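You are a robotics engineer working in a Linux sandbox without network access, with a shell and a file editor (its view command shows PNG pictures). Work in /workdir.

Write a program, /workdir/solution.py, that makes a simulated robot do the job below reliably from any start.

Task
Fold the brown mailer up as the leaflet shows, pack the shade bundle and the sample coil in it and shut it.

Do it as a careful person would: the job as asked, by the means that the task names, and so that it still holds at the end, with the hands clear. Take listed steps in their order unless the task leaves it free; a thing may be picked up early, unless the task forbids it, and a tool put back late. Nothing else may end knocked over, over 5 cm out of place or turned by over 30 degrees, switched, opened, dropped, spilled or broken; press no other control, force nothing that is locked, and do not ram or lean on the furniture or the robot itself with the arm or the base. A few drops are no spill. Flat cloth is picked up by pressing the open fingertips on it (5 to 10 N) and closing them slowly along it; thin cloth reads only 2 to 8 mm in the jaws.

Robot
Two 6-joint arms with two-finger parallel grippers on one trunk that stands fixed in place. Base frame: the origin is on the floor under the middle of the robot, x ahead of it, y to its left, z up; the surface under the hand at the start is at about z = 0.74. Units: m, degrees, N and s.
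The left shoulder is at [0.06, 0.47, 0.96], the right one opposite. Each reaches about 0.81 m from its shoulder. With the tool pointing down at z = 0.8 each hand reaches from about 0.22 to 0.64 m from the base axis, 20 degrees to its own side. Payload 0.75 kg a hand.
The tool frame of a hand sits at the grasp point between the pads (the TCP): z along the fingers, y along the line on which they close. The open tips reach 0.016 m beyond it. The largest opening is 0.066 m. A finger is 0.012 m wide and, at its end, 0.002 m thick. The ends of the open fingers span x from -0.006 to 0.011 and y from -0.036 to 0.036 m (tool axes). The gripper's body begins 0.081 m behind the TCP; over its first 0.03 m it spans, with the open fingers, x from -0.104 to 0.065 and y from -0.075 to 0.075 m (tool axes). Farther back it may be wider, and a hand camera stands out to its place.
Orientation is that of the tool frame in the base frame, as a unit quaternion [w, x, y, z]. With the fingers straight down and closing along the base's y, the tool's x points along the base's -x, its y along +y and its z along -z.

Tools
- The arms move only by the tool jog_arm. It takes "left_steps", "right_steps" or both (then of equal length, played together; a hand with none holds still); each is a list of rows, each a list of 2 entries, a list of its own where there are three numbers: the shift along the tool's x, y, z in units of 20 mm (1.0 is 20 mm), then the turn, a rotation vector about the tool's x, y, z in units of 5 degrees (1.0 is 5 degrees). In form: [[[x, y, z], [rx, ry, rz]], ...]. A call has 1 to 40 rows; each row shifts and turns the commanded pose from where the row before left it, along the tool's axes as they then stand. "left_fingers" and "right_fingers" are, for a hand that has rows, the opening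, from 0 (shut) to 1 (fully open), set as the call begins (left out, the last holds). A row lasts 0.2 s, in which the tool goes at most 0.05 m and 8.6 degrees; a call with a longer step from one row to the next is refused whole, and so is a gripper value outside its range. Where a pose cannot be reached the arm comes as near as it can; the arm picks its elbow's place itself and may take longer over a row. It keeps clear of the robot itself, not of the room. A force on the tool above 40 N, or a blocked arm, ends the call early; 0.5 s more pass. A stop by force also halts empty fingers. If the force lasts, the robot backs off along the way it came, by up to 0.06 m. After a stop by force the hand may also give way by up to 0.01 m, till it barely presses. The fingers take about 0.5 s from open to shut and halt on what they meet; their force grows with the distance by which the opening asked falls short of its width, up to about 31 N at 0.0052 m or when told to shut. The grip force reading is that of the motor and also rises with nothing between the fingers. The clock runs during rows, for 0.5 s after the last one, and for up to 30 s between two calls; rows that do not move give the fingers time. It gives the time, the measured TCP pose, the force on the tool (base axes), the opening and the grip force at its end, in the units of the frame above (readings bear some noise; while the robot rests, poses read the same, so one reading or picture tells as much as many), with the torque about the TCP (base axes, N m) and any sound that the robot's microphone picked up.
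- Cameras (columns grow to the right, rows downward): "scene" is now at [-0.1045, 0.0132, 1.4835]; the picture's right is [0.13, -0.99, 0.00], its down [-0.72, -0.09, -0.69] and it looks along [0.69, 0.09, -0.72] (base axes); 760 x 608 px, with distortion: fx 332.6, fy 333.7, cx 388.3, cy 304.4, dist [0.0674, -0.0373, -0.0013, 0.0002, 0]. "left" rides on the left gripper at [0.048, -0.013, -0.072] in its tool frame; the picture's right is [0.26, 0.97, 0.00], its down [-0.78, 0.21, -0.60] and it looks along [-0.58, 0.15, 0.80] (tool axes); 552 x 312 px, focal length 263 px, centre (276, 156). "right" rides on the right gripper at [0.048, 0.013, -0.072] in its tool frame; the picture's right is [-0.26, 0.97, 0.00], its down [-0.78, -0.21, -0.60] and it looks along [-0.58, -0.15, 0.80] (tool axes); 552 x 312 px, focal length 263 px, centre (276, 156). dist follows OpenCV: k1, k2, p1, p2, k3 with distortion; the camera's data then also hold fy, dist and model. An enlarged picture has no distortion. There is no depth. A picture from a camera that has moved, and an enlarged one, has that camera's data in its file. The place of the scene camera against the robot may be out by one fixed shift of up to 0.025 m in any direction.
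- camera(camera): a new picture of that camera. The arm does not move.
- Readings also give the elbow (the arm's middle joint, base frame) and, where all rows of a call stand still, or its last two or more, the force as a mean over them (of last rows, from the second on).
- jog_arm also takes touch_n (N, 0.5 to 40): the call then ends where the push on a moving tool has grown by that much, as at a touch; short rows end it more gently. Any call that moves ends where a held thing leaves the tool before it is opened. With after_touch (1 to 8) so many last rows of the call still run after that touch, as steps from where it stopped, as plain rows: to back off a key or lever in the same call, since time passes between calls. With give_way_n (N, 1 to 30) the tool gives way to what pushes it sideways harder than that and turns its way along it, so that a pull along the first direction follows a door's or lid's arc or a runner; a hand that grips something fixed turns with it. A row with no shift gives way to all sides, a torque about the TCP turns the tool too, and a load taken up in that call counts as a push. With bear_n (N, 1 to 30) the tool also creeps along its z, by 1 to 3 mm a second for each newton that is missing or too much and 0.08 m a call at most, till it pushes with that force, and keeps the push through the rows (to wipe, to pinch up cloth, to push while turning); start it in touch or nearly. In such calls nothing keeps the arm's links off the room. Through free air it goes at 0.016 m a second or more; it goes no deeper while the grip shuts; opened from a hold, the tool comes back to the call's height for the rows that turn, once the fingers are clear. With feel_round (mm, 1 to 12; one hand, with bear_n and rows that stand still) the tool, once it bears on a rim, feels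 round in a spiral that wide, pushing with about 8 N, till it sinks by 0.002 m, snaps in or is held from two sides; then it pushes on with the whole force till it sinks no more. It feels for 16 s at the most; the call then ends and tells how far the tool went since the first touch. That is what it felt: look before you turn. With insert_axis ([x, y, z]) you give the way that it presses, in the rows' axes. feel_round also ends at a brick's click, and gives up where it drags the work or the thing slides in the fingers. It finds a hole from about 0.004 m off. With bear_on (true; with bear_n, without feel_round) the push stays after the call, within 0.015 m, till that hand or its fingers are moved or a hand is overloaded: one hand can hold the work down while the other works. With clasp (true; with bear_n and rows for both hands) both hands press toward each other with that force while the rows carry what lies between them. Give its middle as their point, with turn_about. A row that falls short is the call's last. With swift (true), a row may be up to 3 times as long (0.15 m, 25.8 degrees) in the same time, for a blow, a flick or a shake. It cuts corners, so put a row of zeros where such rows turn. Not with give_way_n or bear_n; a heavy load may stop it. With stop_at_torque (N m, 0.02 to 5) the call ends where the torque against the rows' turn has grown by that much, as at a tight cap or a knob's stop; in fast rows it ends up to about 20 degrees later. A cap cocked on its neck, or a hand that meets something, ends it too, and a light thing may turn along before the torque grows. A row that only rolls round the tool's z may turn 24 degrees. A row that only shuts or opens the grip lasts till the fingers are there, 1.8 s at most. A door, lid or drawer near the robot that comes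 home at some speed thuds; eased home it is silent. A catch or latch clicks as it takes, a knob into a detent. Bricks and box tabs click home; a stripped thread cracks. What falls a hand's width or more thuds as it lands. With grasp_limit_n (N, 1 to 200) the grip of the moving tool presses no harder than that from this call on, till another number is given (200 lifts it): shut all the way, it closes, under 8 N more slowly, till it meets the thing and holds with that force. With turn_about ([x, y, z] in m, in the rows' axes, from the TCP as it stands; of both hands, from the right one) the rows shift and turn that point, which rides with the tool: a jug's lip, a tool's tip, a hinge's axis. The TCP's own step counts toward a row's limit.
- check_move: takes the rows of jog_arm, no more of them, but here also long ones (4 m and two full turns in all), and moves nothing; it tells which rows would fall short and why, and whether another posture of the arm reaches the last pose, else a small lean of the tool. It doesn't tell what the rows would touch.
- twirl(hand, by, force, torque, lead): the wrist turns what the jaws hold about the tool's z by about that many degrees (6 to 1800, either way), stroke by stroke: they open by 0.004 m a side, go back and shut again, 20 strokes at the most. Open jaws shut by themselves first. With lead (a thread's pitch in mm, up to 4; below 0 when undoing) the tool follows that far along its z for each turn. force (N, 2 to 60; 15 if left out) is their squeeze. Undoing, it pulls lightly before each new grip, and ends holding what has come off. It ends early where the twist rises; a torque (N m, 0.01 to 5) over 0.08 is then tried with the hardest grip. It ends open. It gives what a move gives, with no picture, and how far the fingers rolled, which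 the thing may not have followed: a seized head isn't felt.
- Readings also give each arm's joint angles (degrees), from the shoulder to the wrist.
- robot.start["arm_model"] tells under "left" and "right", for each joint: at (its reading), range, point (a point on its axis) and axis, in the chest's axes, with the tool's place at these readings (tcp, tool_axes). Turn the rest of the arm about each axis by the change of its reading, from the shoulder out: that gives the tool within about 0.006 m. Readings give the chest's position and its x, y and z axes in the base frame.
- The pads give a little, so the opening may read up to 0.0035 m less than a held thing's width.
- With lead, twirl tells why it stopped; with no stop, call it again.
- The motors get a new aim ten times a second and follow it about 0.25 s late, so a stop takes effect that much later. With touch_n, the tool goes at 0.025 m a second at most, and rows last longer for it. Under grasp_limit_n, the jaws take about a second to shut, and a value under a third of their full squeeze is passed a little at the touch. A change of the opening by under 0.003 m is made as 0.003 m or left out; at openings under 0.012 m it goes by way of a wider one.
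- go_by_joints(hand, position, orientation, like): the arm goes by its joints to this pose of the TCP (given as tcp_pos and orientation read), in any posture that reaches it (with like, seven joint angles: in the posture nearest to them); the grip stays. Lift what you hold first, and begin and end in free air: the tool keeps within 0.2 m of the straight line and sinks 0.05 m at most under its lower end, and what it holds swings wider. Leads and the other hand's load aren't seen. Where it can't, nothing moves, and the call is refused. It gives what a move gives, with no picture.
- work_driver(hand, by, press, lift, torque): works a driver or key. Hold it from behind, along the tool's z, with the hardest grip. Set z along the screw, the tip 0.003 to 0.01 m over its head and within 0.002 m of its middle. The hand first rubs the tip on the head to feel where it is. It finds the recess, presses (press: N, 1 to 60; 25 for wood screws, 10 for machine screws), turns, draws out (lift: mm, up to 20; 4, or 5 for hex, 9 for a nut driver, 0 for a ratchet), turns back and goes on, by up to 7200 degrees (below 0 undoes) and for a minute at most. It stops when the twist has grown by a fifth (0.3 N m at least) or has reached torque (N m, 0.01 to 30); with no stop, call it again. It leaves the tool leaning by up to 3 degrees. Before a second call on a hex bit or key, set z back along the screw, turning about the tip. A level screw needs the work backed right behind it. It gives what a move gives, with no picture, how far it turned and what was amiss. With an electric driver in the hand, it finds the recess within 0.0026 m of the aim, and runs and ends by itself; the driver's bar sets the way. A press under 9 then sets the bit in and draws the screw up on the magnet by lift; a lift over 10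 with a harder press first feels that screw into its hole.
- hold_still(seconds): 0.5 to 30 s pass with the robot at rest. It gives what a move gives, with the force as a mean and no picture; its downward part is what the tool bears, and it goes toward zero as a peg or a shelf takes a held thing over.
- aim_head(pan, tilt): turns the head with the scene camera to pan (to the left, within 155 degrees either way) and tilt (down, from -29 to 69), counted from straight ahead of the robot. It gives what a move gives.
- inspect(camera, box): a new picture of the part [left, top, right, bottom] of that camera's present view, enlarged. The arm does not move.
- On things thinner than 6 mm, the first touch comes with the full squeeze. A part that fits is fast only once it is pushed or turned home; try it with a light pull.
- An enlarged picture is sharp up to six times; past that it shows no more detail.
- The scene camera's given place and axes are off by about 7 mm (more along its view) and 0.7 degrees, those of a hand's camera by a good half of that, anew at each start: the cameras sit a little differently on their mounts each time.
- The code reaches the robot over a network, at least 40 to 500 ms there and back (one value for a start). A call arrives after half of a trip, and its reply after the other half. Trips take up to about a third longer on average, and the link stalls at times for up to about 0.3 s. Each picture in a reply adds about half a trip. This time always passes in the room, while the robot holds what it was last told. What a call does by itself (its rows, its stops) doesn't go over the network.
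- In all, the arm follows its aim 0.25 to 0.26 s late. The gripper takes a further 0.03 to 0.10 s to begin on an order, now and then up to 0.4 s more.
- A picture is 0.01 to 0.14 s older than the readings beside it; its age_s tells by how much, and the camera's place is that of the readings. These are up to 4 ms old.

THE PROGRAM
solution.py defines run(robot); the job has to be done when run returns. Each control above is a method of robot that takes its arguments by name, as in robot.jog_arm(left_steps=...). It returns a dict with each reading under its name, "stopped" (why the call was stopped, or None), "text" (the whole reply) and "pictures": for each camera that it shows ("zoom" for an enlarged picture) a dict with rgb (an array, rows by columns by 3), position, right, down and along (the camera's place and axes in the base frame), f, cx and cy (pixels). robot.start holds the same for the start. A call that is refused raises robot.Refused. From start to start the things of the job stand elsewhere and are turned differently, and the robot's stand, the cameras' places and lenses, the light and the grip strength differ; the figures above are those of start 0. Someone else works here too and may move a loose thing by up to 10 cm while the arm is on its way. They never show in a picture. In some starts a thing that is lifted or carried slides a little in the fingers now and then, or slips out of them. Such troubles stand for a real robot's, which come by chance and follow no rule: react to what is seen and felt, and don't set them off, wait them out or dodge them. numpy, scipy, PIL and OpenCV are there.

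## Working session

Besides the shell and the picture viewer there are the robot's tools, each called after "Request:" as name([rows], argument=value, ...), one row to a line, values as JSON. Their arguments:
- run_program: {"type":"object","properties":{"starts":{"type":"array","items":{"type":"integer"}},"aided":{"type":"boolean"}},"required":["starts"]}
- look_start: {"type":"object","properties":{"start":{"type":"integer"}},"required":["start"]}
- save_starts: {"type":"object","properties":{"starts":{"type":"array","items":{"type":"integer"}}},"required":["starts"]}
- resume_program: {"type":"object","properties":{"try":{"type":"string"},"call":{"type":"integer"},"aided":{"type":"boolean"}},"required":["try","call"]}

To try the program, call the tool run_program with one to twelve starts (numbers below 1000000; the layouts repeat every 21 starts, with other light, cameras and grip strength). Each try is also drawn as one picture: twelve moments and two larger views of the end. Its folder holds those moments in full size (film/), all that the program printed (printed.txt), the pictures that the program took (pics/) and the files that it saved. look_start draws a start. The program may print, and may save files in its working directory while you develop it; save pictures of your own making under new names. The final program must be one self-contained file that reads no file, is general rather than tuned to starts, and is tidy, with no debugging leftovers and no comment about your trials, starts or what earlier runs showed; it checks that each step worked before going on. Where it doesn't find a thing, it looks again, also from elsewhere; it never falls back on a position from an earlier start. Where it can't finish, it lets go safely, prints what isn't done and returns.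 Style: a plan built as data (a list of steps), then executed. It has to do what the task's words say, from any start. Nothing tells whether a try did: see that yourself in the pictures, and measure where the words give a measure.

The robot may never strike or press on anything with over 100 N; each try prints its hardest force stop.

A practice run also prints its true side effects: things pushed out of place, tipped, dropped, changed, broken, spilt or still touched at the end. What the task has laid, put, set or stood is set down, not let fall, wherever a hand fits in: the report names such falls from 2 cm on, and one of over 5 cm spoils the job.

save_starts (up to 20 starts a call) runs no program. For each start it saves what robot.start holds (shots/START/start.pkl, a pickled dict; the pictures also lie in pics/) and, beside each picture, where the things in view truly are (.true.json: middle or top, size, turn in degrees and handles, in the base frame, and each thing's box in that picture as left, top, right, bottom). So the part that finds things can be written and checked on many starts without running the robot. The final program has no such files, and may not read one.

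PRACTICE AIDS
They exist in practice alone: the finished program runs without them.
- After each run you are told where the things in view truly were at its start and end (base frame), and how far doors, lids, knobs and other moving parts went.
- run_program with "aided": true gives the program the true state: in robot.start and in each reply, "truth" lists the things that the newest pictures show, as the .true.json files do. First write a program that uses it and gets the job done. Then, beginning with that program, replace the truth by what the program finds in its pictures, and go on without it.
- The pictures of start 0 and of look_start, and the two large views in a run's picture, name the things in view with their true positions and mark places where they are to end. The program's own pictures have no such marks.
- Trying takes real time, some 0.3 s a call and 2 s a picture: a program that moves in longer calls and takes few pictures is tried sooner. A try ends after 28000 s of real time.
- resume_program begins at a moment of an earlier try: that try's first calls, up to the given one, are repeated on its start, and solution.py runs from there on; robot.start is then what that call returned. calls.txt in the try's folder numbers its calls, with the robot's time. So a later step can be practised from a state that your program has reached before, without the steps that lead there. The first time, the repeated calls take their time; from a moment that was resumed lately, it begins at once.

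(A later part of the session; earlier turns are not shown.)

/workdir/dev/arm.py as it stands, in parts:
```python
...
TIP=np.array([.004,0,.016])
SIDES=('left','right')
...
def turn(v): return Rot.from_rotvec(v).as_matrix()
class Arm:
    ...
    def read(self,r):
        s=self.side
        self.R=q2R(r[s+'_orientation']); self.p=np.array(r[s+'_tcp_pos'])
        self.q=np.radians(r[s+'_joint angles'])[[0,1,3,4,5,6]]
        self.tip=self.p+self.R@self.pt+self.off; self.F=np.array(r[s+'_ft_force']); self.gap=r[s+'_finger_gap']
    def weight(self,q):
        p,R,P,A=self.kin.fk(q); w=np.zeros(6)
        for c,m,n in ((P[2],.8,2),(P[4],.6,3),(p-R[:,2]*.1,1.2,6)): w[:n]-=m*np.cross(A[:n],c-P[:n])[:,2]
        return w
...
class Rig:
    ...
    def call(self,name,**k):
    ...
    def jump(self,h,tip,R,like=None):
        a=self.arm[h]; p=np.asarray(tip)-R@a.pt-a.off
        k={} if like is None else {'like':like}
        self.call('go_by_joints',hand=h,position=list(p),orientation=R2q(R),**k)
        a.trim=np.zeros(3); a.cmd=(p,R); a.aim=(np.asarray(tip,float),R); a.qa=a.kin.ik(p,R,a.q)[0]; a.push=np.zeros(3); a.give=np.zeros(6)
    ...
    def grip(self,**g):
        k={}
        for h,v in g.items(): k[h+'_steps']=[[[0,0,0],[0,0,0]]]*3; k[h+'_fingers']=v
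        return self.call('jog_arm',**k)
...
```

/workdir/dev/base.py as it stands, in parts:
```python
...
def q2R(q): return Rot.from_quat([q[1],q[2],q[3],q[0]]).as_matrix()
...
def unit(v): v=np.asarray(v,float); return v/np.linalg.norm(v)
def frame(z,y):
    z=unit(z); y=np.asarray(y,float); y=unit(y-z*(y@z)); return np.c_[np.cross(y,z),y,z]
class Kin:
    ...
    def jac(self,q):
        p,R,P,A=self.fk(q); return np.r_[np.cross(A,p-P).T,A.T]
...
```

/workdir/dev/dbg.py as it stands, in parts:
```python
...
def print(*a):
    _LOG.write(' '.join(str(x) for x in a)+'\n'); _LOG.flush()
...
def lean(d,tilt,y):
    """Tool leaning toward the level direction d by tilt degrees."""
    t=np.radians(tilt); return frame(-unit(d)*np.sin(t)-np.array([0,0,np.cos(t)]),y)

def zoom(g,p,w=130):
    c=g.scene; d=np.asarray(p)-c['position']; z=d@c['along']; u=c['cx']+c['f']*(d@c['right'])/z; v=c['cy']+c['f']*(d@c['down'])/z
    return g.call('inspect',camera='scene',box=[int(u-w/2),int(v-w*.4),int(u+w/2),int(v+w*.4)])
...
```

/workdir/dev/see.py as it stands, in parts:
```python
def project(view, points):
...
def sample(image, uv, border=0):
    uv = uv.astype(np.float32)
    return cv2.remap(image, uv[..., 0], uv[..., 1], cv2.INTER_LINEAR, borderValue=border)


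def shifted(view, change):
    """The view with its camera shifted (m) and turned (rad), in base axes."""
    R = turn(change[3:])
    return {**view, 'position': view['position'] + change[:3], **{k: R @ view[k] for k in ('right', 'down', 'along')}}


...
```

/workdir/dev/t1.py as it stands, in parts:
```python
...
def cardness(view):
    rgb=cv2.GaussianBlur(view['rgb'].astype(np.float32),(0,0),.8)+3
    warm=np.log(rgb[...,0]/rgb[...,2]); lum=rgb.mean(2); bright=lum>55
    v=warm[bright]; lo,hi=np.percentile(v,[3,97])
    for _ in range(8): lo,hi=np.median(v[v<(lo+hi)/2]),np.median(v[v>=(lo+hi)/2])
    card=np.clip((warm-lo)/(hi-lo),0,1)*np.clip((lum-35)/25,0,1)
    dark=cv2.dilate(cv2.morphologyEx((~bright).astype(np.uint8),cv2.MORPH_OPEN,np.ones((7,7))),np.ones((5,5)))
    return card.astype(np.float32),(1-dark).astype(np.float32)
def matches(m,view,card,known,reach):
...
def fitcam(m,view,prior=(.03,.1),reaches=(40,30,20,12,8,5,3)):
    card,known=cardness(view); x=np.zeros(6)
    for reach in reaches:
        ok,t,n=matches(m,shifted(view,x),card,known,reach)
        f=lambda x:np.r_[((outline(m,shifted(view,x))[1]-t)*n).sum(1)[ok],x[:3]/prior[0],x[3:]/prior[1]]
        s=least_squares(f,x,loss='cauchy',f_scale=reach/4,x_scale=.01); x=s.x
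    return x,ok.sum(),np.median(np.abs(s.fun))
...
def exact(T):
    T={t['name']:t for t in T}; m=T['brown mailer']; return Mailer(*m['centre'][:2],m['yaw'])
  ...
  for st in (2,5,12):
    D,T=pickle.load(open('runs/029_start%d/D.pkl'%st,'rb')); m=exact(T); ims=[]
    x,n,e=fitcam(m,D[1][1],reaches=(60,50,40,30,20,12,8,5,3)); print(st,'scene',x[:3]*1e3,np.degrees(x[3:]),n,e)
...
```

View /workdir/pics/m.png

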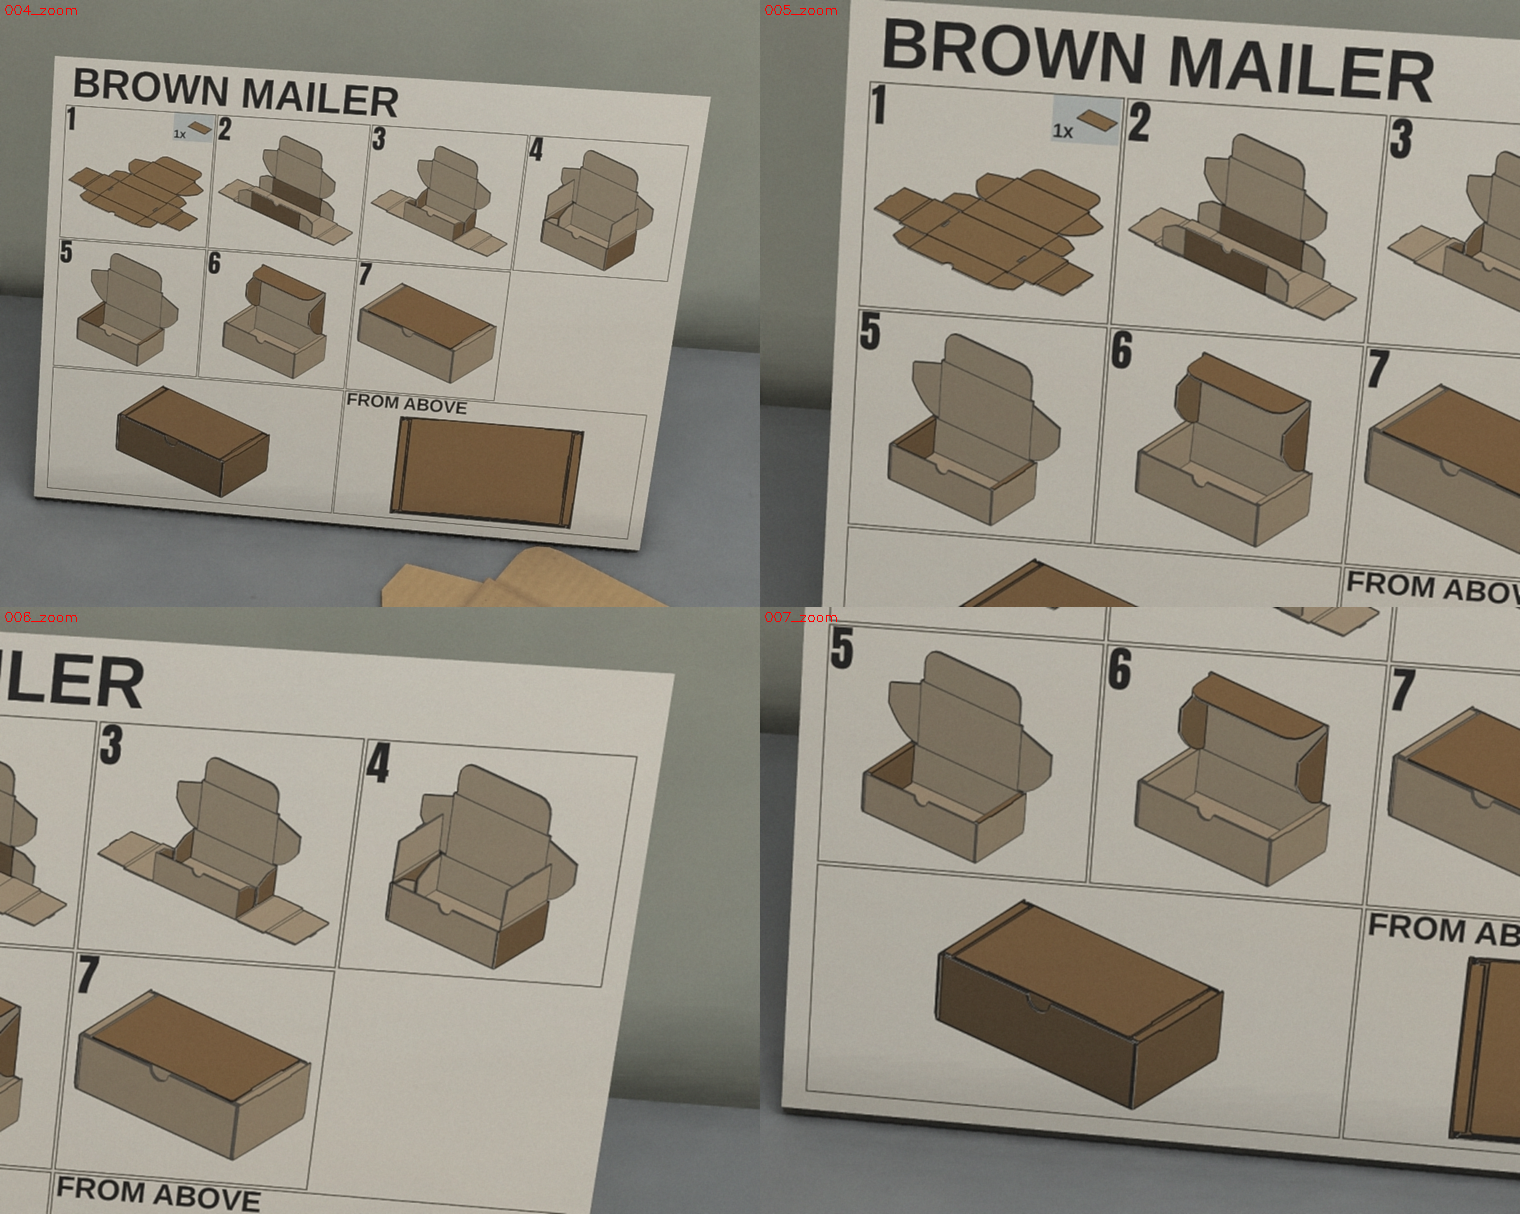

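```bash
cd /workdir; cat dev/t2.py; cat dev/e7.py; cat > dev/t3.py <<'E'
__name__='x'
exec(open('dev/t1.py').read())
ims=[]
for st in (0,2,5,9,12,14):
    S=pickle.load(open('shots/%d/start.pkl'%st,'rb')); row=[]
    for h in ('left','right'):
        v=S['pictures'][h]; R=q2R(S[h+'_orientation']); p=np.array(S[h+'_tcp_pos'])
        for s in (-1,1):
            c=project(v,(p+R@np.array([.006,s*.033,.016]))[None])[0].round().astype(int)
            im=v['rgb'][c[1]-30:c[1]+45,c[0]-45:c[0]+45,::-1]; im=(255*(im/255.)**.6).astype(np.uint8)
            im=cv2.resize(im,None,fx=3,fy=3,interpolation=cv2.INTER_CUBIC)
            for x in (0,.011):
                q=(project(v,(p+R@np.array([x,s*.033,.016]))[None])[0]-c+[45,30]+.5)*3
                cv2.circle(im,tuple(q.astype(int)),2,(0,0,255),-1)
            row.append(im)
    ims.append(np.hstack(row))
cv2.imwrite('pics/m.png',np.vstack(ims[:4]))
E
python3 dev/t3.py
```

```text
__name__='x'; exec(open('dev/t1.py').read())
ims=[]
for h in SIDES:
    row=[]
    D,T=pickle.load(open('runs/029_start5/D.pkl','rb')); d=[d for d in D if d[0]==h][2]; v=d[1]
    print(h,(v['position']-d[2])@d[3],[(v[k]@d[3]) for k in ('right','down','along')],v['f'])
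    for s in (-1,1):
        P=np.array([[x,s*.033,.016] for x in (-.006,0,.004,.011)])@d[3].T+d[2]; uv=project(v,P); u0,v0=(uv[2]-45).astype(int); print(u0,v0,uv.round(1).tolist())
        im=(255*(v['rgb'][v0:v0+90,u0:u0+90,::-1]/255)**.6).astype(np.uint8); im=cv2.resize(im,None,fx=5,fy=5,interpolation=cv2.INTER_CUBIC)
        for q in uv: cv2.circle(im,tuple(((q-[u0,v0]+.5)*5).astype(int).tolist()),2,(0,0,255),-1)
        row.append(im)
    ims.append(np.hstack(row))
cv2.imwrite('pics/m.png',np.vstack(ims))
for i in range(0,20,4):
    s=pickle.load(open('shots/%d/start.pkl'%i,'rb')); v=s['pictures']['left']; print(i,(v['position']-s['left_tcp_pos'])@q2R(s['left_orientation']),v['f'],v['along']@q2R(s['left_orientation']))
import pickle
def run(robot):
    g=Rig(robot); D=[]; c,M=mframe(robot.start); mid=c+M@[0,.06,0]
    park={'left':((.33,.36,.92),lean((0,1,0),0,(0,1,0))),'right':((.33,-.36,.92),lean((0,1,0),0,(0,1,0)))}
    for h in SIDES: g.jump(h,*park[h])
    g.call('aim_head',pan=0,tilt=55)
    g.scene=g.call('camera',camera='scene')['pictures']['scene']; D.append(('scene',g.scene))
    D.append(('zoom',zoom(g,mid,230)['pictures']['zoom']))
    for dx,dy in ((-.1,-.1),(.1,-.1),(-.1,.1),(.1,.1)): D.append(('zoom',zoom(g,mid+[dx,dy,0],127)['pictures']['zoom']))
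    for h,s in (('left',1),('right',-1)):
        for p,d,t,y in (((.36,.02,.80),(0,1,0),10,(0,1,0)),((.36,.02,.80),(0,1,0),10,(1,0,0)),((.36,.02,.80),(0,1,0),10,(-1,0,0)),((.36,.0,.80),(.3,1,0),50,(1,0,0)),((.33,.1,.80),(1,0,0),25,(0,1,0)),((.42,.1,.80),(-1,0,0),15,(0,1,0)),((.36,.05,.88),(-1,0,0),0,(0,1,0))):
            m=np.array([1,s,1]); R=lean(np.array(d)*m,t,np.array(y)*[s,1,1])
            if t==50 and R[2,0]>0: R=R*[-1,-1,1]
            g.jump(h,np.array(p)*m,R); r=g.call('camera',camera=h); a=g.arm[h]
            D.append((h,r['pictures'][h],a.p,a.R,a.q))
        g.jump(h,*park[h])
    pickle.dump((D,robot.start['truth']),open('D.pkl','wb'))
    g.call('aim_head',pan=150,tilt=0); g.call('camera',camera='scene')
```

View /workdir/pics/m.png

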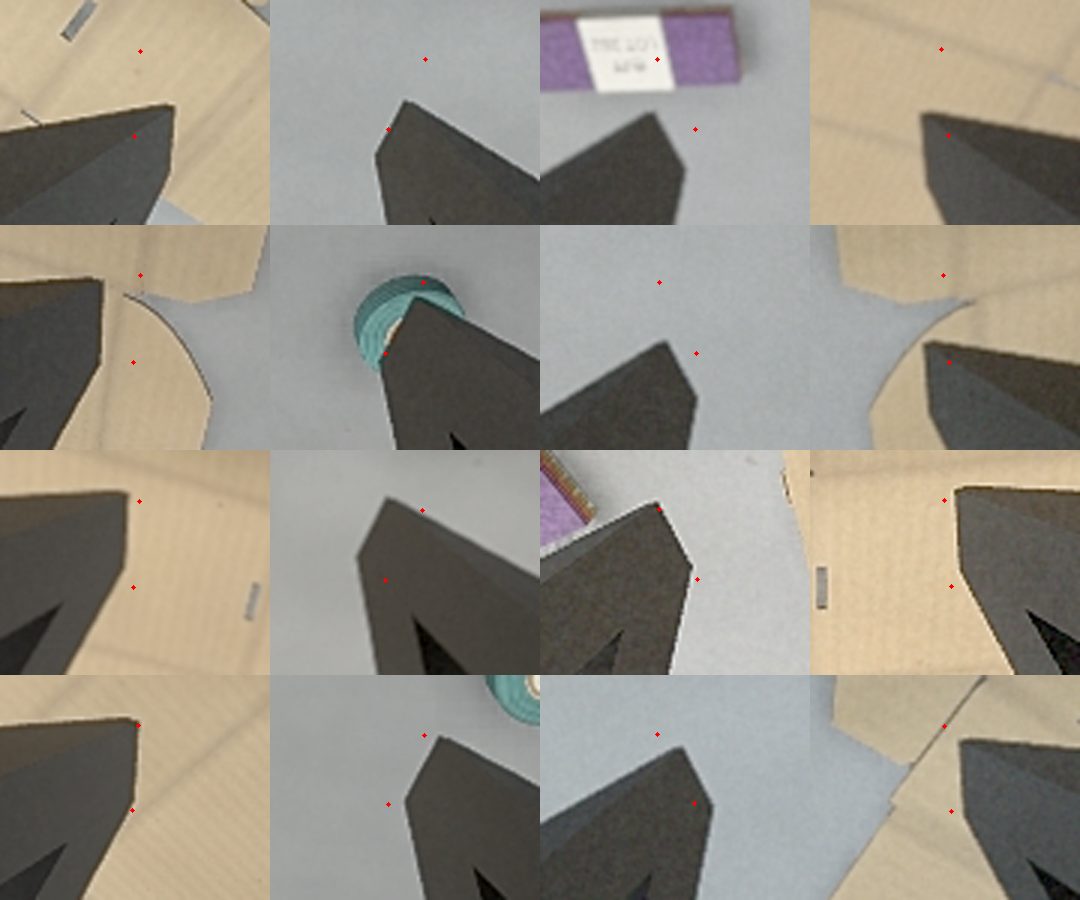

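```bash
cd /workdir; cat > dev/t3.py <<'E'
__name__='x'
exec(open('dev/t1.py').read())
def corners(v,p,R):
    out=[]
    lum=cv2.resize(v['rgb'].astype(np.float32).max(2),None,fx=4,fy=4,interpolation=cv2.INTER_CUBIC)
    m=(lum<95).astype(np.uint8)
    for s in (-1,1):
        c=project(v,(p+R@np.array([.006,s*.033,.016]))[None])[0]
        x0,y0=((c-[55,40])*4).astype(int); sub=m[y0:y0+420,x0:x0+440]
        cs,_=cv2.findContours(sub,cv2.RETR_EXTERNAL,cv2.CHAIN_APPROX_NONE); k=max(cs,key=cv2.contourArea)
        P=cv2.approxPolyDP(k,6,True)[:,0]; inner=(P[:,0]>3)&(P[:,0]<436)&(P[:,1]>3)&(P[:,1]<416)
        if inner.sum()!=2: return None
        i=np.where(inner)[0]; i=i[np.argsort(P[i,1])]; a,b=i; d=1 if (b-a)%len(P)==1 else -1
        Q=P[[(a-d)%len(P),a,b,(b+d)%len(P)]].astype(float)
        L=[]
        for e0,e1 in zip(Q,Q[1:]):
            K=k[:,0].astype(float); t=unit(e1-e0); n=np.array([-t[1],t[0]]); u=(K-e0)@t; w=(K-e0)@n
            K=K[(u>10)&(u<np.linalg.norm(e1-e0)-10)&(abs(w)<8)]; vx,vy,x,y=cv2.fitLine(K.astype(np.float32),cv2.DIST_L2,0,.01,.01)[:,0]; L.append(np.array([-vy,vx,vy*x-vx*y]))
        X=[np.cross(L[j],L[j+1]) for j in (0,1)]; X=[x[:2]/x[2] for x in X]
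        X=[X[0]+unit(Q[0]-X[0])*120,X[0],X[1],X[1]+unit(Q[3]-X[1])*120]
        out.append((np.array(X)+[x0,y0]+.5)/4-.5)
    return np.array(out)
data=[]
for st in range(20):
    S=pickle.load(open('shots/%d/start.pkl'%st,'rb'))
    for h in ('left','right'):
        v=S['pictures'][h]; R=q2R(S[h+'_orientation']); p=np.array(S[h+'_tcp_pos'])
        try: c=corners(v,p,R)
        except Exception as e: c=None
        if c is not None: data.append((st,h,v,p,R,c))
print(len(data))
def model(x): return np.array([[[x[0],s*x[1],x[2]],[x[3],s*x[4],x[5]]] for s in (-1,1)]).reshape(-1,3)
def res(x):
    P=model(x); r=[]
    for i,(st,h,v,p,R,c) in enumerate(data):
        t=x[6+3*i:9+3*i]; r+=list((project(v,(P+t)@R.T+p)-c[:,1:3].reshape(-1,2)).ravel())+list(t/.02)
    return np.r_[r,(x[4]-.033)*1e4]
s=least_squares(res,np.r_[0,.033,.016,.011,.033,.016,np.zeros(3*len(data))],loss='soft_l1',x_scale=.001)
print(s.x[:6]*1e3); t=s.x[6:].reshape(-1,3)*1e3; print(t.mean(0),t.std(0),np.abs(t).max(0)); r=s.fun[:-1].reshape(len(data),-1)[:,:8]; print(r.std(0),np.abs(r).max())
for h in SIDES:
    print(h,np.mean([d[5][:,[0,3]]-d[5][:,[1,2]] for d in data if d[1]==h],0).round(1).tolist(), t[[d[1]==h for d in data]].mean(0))
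pickle.dump((data,s.x),open('dev/fing.pkl','wb'))
E
python3 dev/t3.py
```

```text
14
[ 6.4036 33.2266 16.7878 -3.6672 32.9997 16.3906]
[-0.0023  0.7053  0.0123] [2.5622 2.0488 4.4188] [5.1196 3.5752 7.5709]
[0.1489 0.6814 0.1736 0.3924 0.1156 0.3367 0.107  0.4476] 1.3110196155124072
left [[[-29.8, 3.5], [-13.6, 26.7]], [[26.1, 14.8], [5.8, 29.4]]] [-0.0553  1.2809  1.7491]
right [[[-25.9, 15.1], [-5.6, 29.5]], [[29.8, 3.6], [13.8, 26.6]]] [ 0.0271  0.3854 -0.9526]
```

```bash
cd /workdir; cat > dev/t4.py <<'E'
__name__='x'
exec(open('dev/t1.py').read())
data,X=pickle.load(open('dev/fing.pkl','rb'))
for j,k,o in((0,1,0),(3,2,3)):
  def res(d):
    r=[]
    for i,(st,h,v,p,R,c) in enumerate(data):
        t=X[6+3*i:9+3*i]
        for f,s in enumerate((-1,1)):
            A=X[o:o+3]*[1,s,1]+t; uv=project(v,np.array([A,A+np.array([d[0],s*d[1],-1])*.01])@R.T+p); a=unit(uv[1]-uv[0]); b=unit(c[f,j]-c[f,k]); r.append(a[0]*b[1]-a[1]*b[0])
    return r
  s=least_squares(res,[0,0]); print(j,s.x,np.degrees(np.arctan(s.x)),np.std(s.fun))
E
python3 dev/t4.py; python3 - <<'E'
import cv2
a=cv2.imread('/workdir/runs/025_start9/film/06_35s.png'); print(a.shape)
E
```

```text
0 [0.1911 0.4686] [10.8201 25.1096] 0.006578163581515644
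3 [-0.3596  0.0956] [-19.778    5.4637] 0.006519291790851047
(400, 640, 3)
```

View /workdir/runs/025_start9/film/06_35s.png

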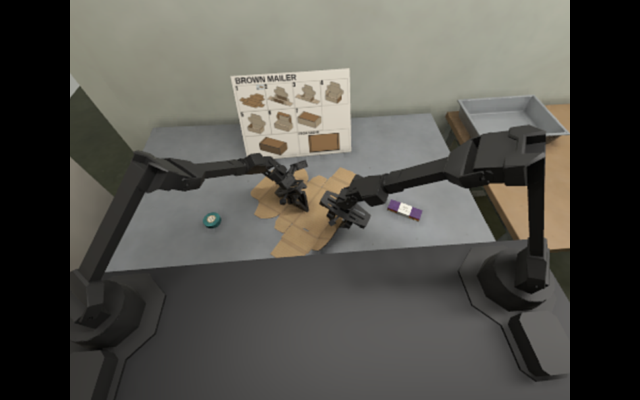

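```bash
cd /workdir; cat > dev/t5.py <<'E'
__name__='x'
exec(open('dev/t1.py').read())
def finger_rim():
    a,b=np.array([6.4,33.2,16.6]),np.array([-3.7,33,16.4]); k=np.linspace(.15,.85,6)[:,None]
    one=np.vstack([a+(1-k)*12*np.array([.19,.47,-1]),a+k*(b-a),b+k*12*np.array([-.36,.1,-1])])/1e3
    way=np.repeat([[-.19,-.47,1],b-a,[-.36,.1,-1]],6,0); way/=np.linalg.norm(way,axis=1)[:,None]*1e3
    return np.vstack([one*[1,-1,1],one]),np.vstack([way*[1,-1,1],way]),np.repeat([1,-1],18)
FR=finger_rim()
def edges(inside,p,n,reach):
    k=np.arange(-reach-3,reach+4); c=sample(inside,p[:,None]+n[:,None]*k[None,:,None])
    step=(c[:,:-6]+c[:,1:-5]+c[:,2:-4]-c[:,4:-2]-c[:,5:-1]-c[:,6:])/3
    i=np.argmax(step*(1-.4*np.abs(k[3:-3])/reach),1); r=np.arange(len(p)); ii=np.clip(i,1,2*reach-1)
    s0,s1,s2=step[r,ii-1],step[r,ii],step[r,ii+1]; off=ii-reach+np.clip((s2-s0)/(2*(2*s1-s0-s2)+1e-6),-1,1)
    return step[r,i]>.3,p+n*off[:,None]
def mount(v,p,R):
    dark=np.clip((150-v['rgb'].max(2).astype(np.float32))/90,0,1); x=np.zeros(3)
    f=lambda x,d=0:project(v,(FR[0]+x+d)@R.T+p)
    for reach in (30,20,12,8,5,3,3):
        u=f(x); t=f(x,FR[1])-u; n=np.c_[t[:,1],-t[:,0]]*FR[2][:,None]; n/=np.linalg.norm(n,axis=1)[:,None]
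        ok,g=edges(dark,u,n,reach)
        s=least_squares(lambda x:np.r_[((f(x)-g)*n).sum(1)[ok],x/.01],x,loss='cauchy',f_scale=reach/3,x_scale=.001); x=s.x
    return x,ok.sum(),np.median(np.abs(s.fun))
if 1:
  np.set_printoptions(precision=1); A=[]
  for st in range(20):
    S=pickle.load(open('shots/%d/start.pkl'%st,'rb')); o=''
    for h in SIDES:
        x,n,e=mount(S['pictures'][h],np.array(S[h+'_tcp_pos']),q2R(S[h+'_orientation'])); A.append(x*1e3); o+=' %s %d %.2f'%(x*1e3,n,e)
    if len(sys.argv)>1: print(st,o)
  print(np.mean(A,0),np.std(A,0))
  for st in (2,5,12):
    D,T=pickle.load(open('runs/029_start%d/D.pkl'%st,'rb'))
    for h in SIDES:
        X=np.array([mount(d[1],d[2],d[3])[0] for d in D[6:] if d[0]==h])*1e3; print(st,h,np.median(X,0),X.std(0))
E
python3 dev/t5.py 1
```

```text
0  [-4.4  3.3  6.4] 36 0.36 [-1.6 -3.5 -1.1] 36 0.11
1  [2.9 2.  0.6] 36 0.11 [ 0.6 -3.5 -0.3] 36 0.33
2  [ 5.  -2.7 -4.8] 36 0.29 [-3.1 -2.9  0.2] 36 0.29
3  [ 3.6  0.7 -0.7] 35 0.13 [ 3.1 -0.1 -2.1] 36 0.15
4  [ 1.4 -0.6 -0.8] 36 0.14 [ 1.8 -0.8 -2.2] 36 0.27
5  [ 2.8 -2.6  6. ] 36 0.09 [ 6.4  0.8 -1.3] 36 0.08
6  [ 5.3  3.4 -4.8] 36 0.12 [ 1.3 -2.9 -5.2] 36 0.19
7  [-0.5 -0.9 -1.5] 36 0.14 [ 3.4  1.4 -0.4] 36 0.10
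8  [ 6.2 -2.3 -4.1] 36 0.17 [-1.6  2.3  2.2] 36 0.15
9  [ 6.2  0.7 -2.2] 36 0.22 [2.  1.7 1.3] 36 0.21
10  [0.7 1.2 1.8] 36 0.12 [-4.   2.1  5.8] 36 0.23
11  [ 3.6 -0.5 -1.5] 36 0.20 [ 7.   0.1 -3.2] 36 0.31
12  [-3.2 -0.1  7.9] 36 0.10 [-7.3 -6.1  7.9] 36 0.30
13  [ 9.1  1.2 -4.7] 36 0.14 [2.7 6.  4.8] 36 0.15
14  [ 3.8 -0.1  3.3] 36 0.19 [ 4.4  1.9 -4. ] 36 0.28
15  [1.  2.7 1.4] 36 0.10 [-1.4  0.3  4. ] 36 0.39
16  [-18.5  13.2  39.5] 18 0.23 [ 1.9  3.2 -5.7] 36 0.36
17  [ 5.1  1.4 -4.6] 36 0.21 [2.8 1.6 3. ] 36 0.09
18  [-0.1  3.7  5.3] 36 0.40 [-0.6  1.  -5.3] 36 0.31
19  [0.9 0.8 3.2] 29 0.16 [ 0.8 -1.  -5.7] 36 0.41
[1.2 0.7 1. ] [4.6 3.1 7.3]
2 left [ 5.1 -2.5 -4.7] [0.5 0.9 0.2]
2 right [-3.1 -2.4  0.3] [0.7 0.5 0.5]
5 left [ 3.  -2.7  6.2] [0.4 0.6 0.3]
5 right [ 6.3  0.7 -0.9] [0.6 0.5 0.5]
12 left [-3.3  0.1  7.8] [1.5 2.  3.3]
12 right [-7.3 -5.7  7.7] [0.6 0.5 0.4]
```

```bash
cd /workdir; cat > dev/t6.py <<'E'
__name__='x'
src=open('dev/t5.py').read().split('if 1:')[0]; exec(src)
FR=(FR[0]+[.0018,0,0],*FR[1:]); TIP=np.array([.003,0,.0165])
np.set_printoptions(precision=1)
OUT=[]
for st in (2,5,12):
    D,T=pickle.load(open('runs/029_start%d/D.pkl'%st,'rb')); m=exact(T); S=pickle.load(open('shots/%d/start.pkl'%st,'rb'))
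    for h in SIDES:
        a=Arm(S,h); P=[d for d in D[6:] if d[0]==h]; mo=np.median([mount(d[1],d[2],d[3])[0] for d in P],0); obs=[]
        for d in P:
            v={**d[1],'position':d[1]['position']-d[3]@mo}; x,n,e=fitcam(m,v)
            if n<70 or e>.4: continue
            card,known=cardness(v); ok,t,nn=matches(m,shifted(v,x),card,known,3)
            tip=d[2]+d[3]@TIP; err=v['position']+x[:3]+turn(x[3:])@(tip-v['position'])-tip
            J=a.kin.jac(d[4]); J[:3]+=np.cross(J[3:].T,d[3]@TIP).T
            dq=np.linalg.solve(J,np.r_[err,x[3:]])
            print(st,h[0],np.degrees(d[4]).round(0),'err',err*1e3,'dq',np.degrees(dq),'w',a.weight(d[4])*10,n)
            obs.append((J,np.r_[err,x[3:]],a.weight(d[4]),d[3],d[4]))
        OUT.append((st,h,obs))
pickle.dump(OUT,open('dev/cal.pkl','wb'))
E
python3 dev/t6.py
```

```text
2 l [54. 42. 76.  7. 56. 50.] err [-2.2 -4.9 -0.1] dq [ 1.1  0.  -0.1 -1.8 -0.8  6.6] w [ 0.  11.3  4.9 -0.1  0.1 -0. ] 87
2 l [ 54.  42.  75.   7.  57. -39.] err [-3.1 -3.5 -1.5] dq [ 1.  -0.7  1.6 -1.4 -2.6  5.6] w [ 0.  11.3  4.9 -0.1  0.1  0. ] 111
2 l [ 50.  38.  85. -15.  50.  59.] err [-1.6 -5.6 -0.5] dq [ 1.3  0.1  0.2 -2.7 -0.8  6.7] w [ 0.  10.7  4.7  0.2  0.1  0. ] 80
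2 l [54. 38. 68. -0. 76. 54.] err [-0.7 -3.3 -1.5] dq [ 1.  -0.2  0.6 -1.8 -1.3  5.8] w [ 0.  11.2  5.1  0.  -0.1  0. ] 114
2 r [54. 42. 76.  7. 56. 50.] err [ 0.1 -0.2 -1.7] dq [ 0.5  0.7 -1.1 -1.6  1.2 -0.1] w [ 0.  11.3  4.9 -0.1  0.1 -0. ] 78
2 r [ 54.  42.  75.   7.  56. -39.] err [ 0.  -0.  -1.6] dq [ 0.5  0.7 -1.3 -1.7  1.3  0.1] w [ 0.  11.3  4.9 -0.1  0.1 -0. ] 80
2 r [ 50.  38.  85. -15.  50.  59.] err [ 0.6 -0.3  0. ] dq [ 0.4  0.3 -0.5 -1.3  0.8 -0.8] w [ 0.  10.7  4.6  0.2  0.1 -0. ] 93
2 r [54. 38. 68. -0. 76. 54.] err [ 1.  -1.4 -0.4] dq [ 0.4  0.5 -0.9 -1.4  1.1 -0.5] w [ 0.  11.2  5.1  0.  -0.   0. ] 147
5 l [54. 42. 76.  7. 56. 50.] err [2.8 5.1 0.2] dq [-0.7  0.9 -2.   0.   3.3 -3.3] w [ 0.  11.3  4.9 -0.1  0.1 -0. ] 114
5 l [ 54.  42.  75.   7.  56. -39.] err [2.6 4.5 2. ] dq [-0.3  0.8 -2.2 -0.9  3.6 -2.3] w [ 0.  11.3  4.9 -0.1  0.1 -0. ] 87
5 l [ 54.  42.  77.   7.  55. 140.] err [3.1 3.3 0.9] dq [-0.6  1.  -2.4  0.1  3.4 -3.4] w [ 0.  11.2  4.8 -0.1  0.1  0. ] 88
5 l [ 50.  38.  85. -15.  50.  58.] err [ 4.6  4.7 -1.3] dq [-0.5  1.3 -2.3 -0.2  3.1 -3.3] w [ 0.  10.7  4.6  0.2  0.1 -0. ] 81
5 l [54. 38. 68. -0. 76. 54.] err [4.1 5.8 0.2] dq [-0.7  1.2 -2.1 -0.2  2.9 -3.6] w [ 0.  11.2  5.1  0.  -0.1  0. ] 98
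5 r [54. 42. 76.  7. 56. 50.] err [-0.2  2.2  1.3] dq [-0.2 -0.3  0.4  1.2 -0.7 -2.5] w [ 0.  11.3  4.9 -0.1  0.1 -0. ] 112
5 r [ 54.  42.  75.   7.  56. -39.] err [0.5 0.6 2.1] dq [-0.5 -0.6  0.9  1.6 -1.1 -3.2] w [ 0.  11.3  4.9 -0.1  0.1  0. ] 91
5 r [ 54.  42.  77.   7.  55. 139.] err [1.4 2.4 2.1] dq [-0.6 -0.1 -0.   2.  -0.5 -3.2] w [ 0.  11.2  4.8 -0.1  0.1 -0. ] 86
5 r [ 50.  38.  85. -14.  50.  58.] err [-2.1  2.2 -0.5] dq [-0.   0.  -0.1  1.1 -0.1 -2.2] w [ 0.  10.7  4.7  0.2  0.1  0. ] 75
5 r [54. 38. 68. -0. 76. 54.] err [0.1 3.2 1.3] dq [-0.4  0.3 -0.7  1.6  0.2 -2.8] w [ 0.  11.2  5.1  0.  -0.1  0. ] 106
12 l [54. 42. 76.  7. 56. 50.] err [-0.5  4.8  0.2] dq [-1.  -1.   2.2  2.2 -1.4 -2.1] w [ 0.  11.3  4.9 -0.1  0.1  0. ] 103
12 l [ 54.  42.  77.   7.  55. 139.] err [0.1 3.6 1.6] dq [-1.1 -0.3  0.3  2.5  0.7 -1.8] w [ 0.  11.2  4.9 -0.1  0.1 -0. ] 90
12 l [ 50.  38.  85. -15.  50.  59.] err [ 0.3  4.5 -4.1] dq [-0.7  0.7 -0.8  1.3  1.3 -1.1] w [ 0.  10.7  4.7  0.2  0.1  0. ] 75
12 l [54. 38. 68. -0. 76. 54.] err [-0.8  2.3 -0. ] dq [-1.  -0.2  0.5  2.2  0.1 -1.5] w [ 0.  11.2  5.1  0.  -0.1 -0. ] 122
12 r [54. 42. 76.  7. 56. 50.] err [ 0.3  1.5 -0.7] dq [ 0.2  0.5 -0.9 -0.5  0.7  0.1] w [ 0.  11.3  4.9 -0.1  0.1  0. ] 99
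12 r [ 54.  42.  76.   7.  56. -39.] err [-2.   3.8 -0.2] dq [ 0.7  0.5 -1.  -0.8  0.6  0.9] w [ 0.  11.3  4.9 -0.1  0.1  0. ] 130
12 r [ 50.  38.  85. -15.  50.  59.] err [-0.3  3.7  1.7] dq [ 0.5  1.1 -2.7  0.   3.2 -0.1] w [ 0.  10.7  4.7  0.2  0.1  0. ] 72
12 r [54. 38. 68. -0. 76. 55.] err [ 1.4  1.6 -0.2] dq [ 0.1  1.  -1.8 -0.4  1.4  0.3] w [ 0.  11.2  5.1  0.  -0.1 -0. ] 105
```

```bash
cd /workdir
cat > dev/e8.py <<'E'
import pickle
def run(robot):
    g=Rig(robot); D=[]; h='right'
    g.jump('left',(.33,.36,.92),lean((0,1,0),0,(0,1,0)))
    g.call('aim_head',pan=0,tilt=55)
    g.scene=g.call('camera',camera='scene')['pictures']['scene']
    c=np.array([.33,.0,.95]); v=unit(c-g.scene['position']); z=unit(np.array([0,1.,0])-v*v[1]); w=np.cross(z,v)
    for y,gr in ((v,1),(w,1),(-w,0),(-v,0)):
        R=frame(z,y)
        try: g.jump(h,c+z*.1,R)
        except Exception as e: print(e); continue
        g.grip(right=gr); a=g.arm[h]
        D.append((zoom(g,c,200)['pictures']['zoom'],a.p,a.R)); print(np.degrees(a.q))
    pickle.dump(D,open('D.pkl','wb'))
    g.call('aim_head',pan=150,tilt=0); g.call('camera',camera='scene')
E
cat dev/base.py dev/arm.py dev/dbg.py dev/e8.py > solution.py
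```

```text
(no output)
```

Request:
run_program(starts=[2], aided=true)

```text
start 2: the program ran to its end; ended at 28 s after 17 calls; force stops 0; side effects: none; picture: runs/030_start2/film.png
truly, at the start (base frame, m): brown mailer middle [0.341, -0.035, 0.741], turned -90.0 degrees; shade bundle middle [0.622, -0.321, 0.748], turned -50.0 degrees; brown mailer inside top [0.345, -0.035, 0.743], turned -90.0 degrees; sample coil middle [0.448, 0.323, 0.749], turned 30.0 degrees; brown mailer right inner wall middle [0.342, -0.223, 0.741], turned to -0.0 degrees (shut 90.0, open 0.0); brown mailer right wall top middle [0.342, -0.191, 0.741], turned to -0.0 degrees (shut 90.0, open 0.0); brown mailer right outer wall middle [0.342, -0.158, 0.741], turned to -0.0 degrees (shut 90.0, open 0.0); brown mailer right back ear middle [0.421, -0.147, 0.741], turned to 0.0 degrees (shut 90.0, open 0.0); brown mailer left wall top middle [0.341, 0.121, 0.741], turned to -0.0 degrees (shut 90.0, open 0.0); brown mailer right front ear middle [0.262, -0.147, 0.741], turned to -0.0 degrees (shut 90.0, open 0.0); brown mailer left inner wall middle [0.341, 0.153, 0.741], turned to -0.0 degrees (shut 90.0, open 0.0); brown mailer left outer wall middle [0.341, 0.088, 0.741], turned to -0.0 degrees (shut 90.0, open 0.0); brown mailer left front ear middle [0.262, 0.077, 0.741], turned to -0.0 degrees (shut 90.0, open 0.0); brown mailer left back ear middle [0.421, 0.078, 0.741], turned to 0.0 degrees (shut 90.0, open 0.0); brown mailer right lid wing middle [0.502, -0.138, 0.741], turned to 0.0 degrees (shut 90.0, open 0.0); brown mailer back wall middle [0.423, -0.035, 0.741], turned to -0.0 degrees (shut 90.0, open 0.0)
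truly, at the end (base frame, m): brown mailer middle [0.341, -0.035, 0.741], turned -90.0 degrees; brown mailer inside top [0.345, -0.035, 0.743], turned -90.0 degrees; sample coil middle [0.448, 0.323, 0.749], turned 30.0 degrees; brown mailer left outer wall middle [0.341, 0.088, 0.741], turned to -0.0 degrees (shut 90.0, open 0.0); brown mailer left wall top middle [0.341, 0.121, 0.741], turned to -0.0 degrees (shut 90.0, open 0.0); brown mailer left inner wall middle [0.341, 0.153, 0.741], turned to -0.0 degrees (shut 90.0, open 0.0); brown mailer left back ear middle [0.421, 0.078, 0.741], turned to 0.0 degrees (shut 90.0, open 0.0); brown mailer back wall middle [0.423, -0.035, 0.741], turned to -0.0 degrees (shut 90.0, open 0.0); brown mailer left lid wing middle [0.502, 0.069, 0.741], turned to 0.0 degrees (shut 90.0, open 0.0); brown mailer lid middle [0.502, -0.035, 0.741], turned to -0.0 degrees (shut 90.0, open 0.0); brown mailer right outer wall middle [0.342, -0.158, 0.741], turned to -0.0 degrees (shut 90.0, open 0.0); brown mailer right back ear middle [0.421, -0.147, 0.741], turned to 0.0 degrees (shut 90.0, open 0.0); brown mailer right wall top middle [0.342, -0.191, 0.741], turned to -0.0 degrees (shut 90.0, open 0.0); brown mailer tuck flap middle [0.578, -0.034, 0.741], turned to -0.0 degrees (shut 90.0, open 0.0); brown mailer right lid wing middle [0.502, -0.138, 0.741], turned to 0.0 degrees (shut 90.0, open 0.0); brown mailer right inner wall middle [0.342, -0.223, 0.741], turned to -0.0 degrees (shut 90.0, open 0.0)
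truly, parts that move: brown mailer right inner wall turns from 90 (shut) to 0 (open) degrees: -0 at the start, -0 to -0 on the way, -0 at the end; brown mailer right wall top turns from 90 (shut) to 0 (open) degrees: -0 at the start, -0 to -0 on the way, -0 at the end; brown mailer right outer wall turns from 90 (shut) to 0 (open) degrees: -0 at the start, -0 to -0 on the way, -0 at the end; brown mailer right back ear turns from 90 (shut) to 0 (open) degrees: 0 at the start, 0 to 0 on the way, 0 at the end; brown mailer left wall top turns from 90 (shut) to 0 (open) degrees: -0 at the start, -0 to -0 on the way, -0 at the end; brown mailer right front ear turns from 90 (shut) to 0 (open) degrees: -0 at the start, -0 to -0 on the way, -0 at the end; brown mailer left inner wall turns from 90 (shut) to 0 (open) degrees: -0 at the start, -0 to -0 on the way, -0 at the end; brown mailer left outer wall turns from 90 (shut) to 0 (open) degrees: -0 at the start, -0 to -0 on the way, -0 at the end
```

```bash
cd /workdir; cat runs/030_start2/log.txt | cut -c1-200; cat > dev/t7.py <<'E'
__name__='x'
exec(open('dev/t1.py').read())
D=pickle.load(open('runs/030_start2/D.pkl','rb')); ims=[]
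for v,p,R in D:
    d=unit(p-R[:,2]*.08-v['position']); k=0 if abs(d@R[:,0])<.5 else 1
    s=np.arange(-130,131,.5)/1e3; z=np.arange(30,-260,-.5)/1e3
    P=p+z[:,None,None]*R[:,2]+s[None,:,None]*R[:,k]
    im=sample(v['rgb'],project(v,P))[...,::-1]; im=(255*(im/255.)**.55).astype(np.uint8).copy()
    for x in range(-100,101,50): cv2.line(im,((x+130)*2,0),((x+130)*2,600),(0,0,255),1); cv2.putText(im,'xy'[k]+str(x),((x+130)*2+2,12),0,.4,(0,0,200))
    for x in range(0,-260,-50): cv2.line(im,(0,(30-x)*2),(600,(30-x)*2),(0,0,255),1)
    ims.append(im)
cv2.imwrite('pics/m.png',np.hstack(ims[:3]))
E
python3 dev/t7.py
```

```text
[ 52.8  38.6  97.2 133.   55.7  79.6]
[ 52.8  38.6  97.3 132.8  55.  170.5]
[ 52.6  39.1  96.9 131.8  55.2  -8.6]
[ 52.6  39.1  96.8 131.8  55.2 -97.9]
```

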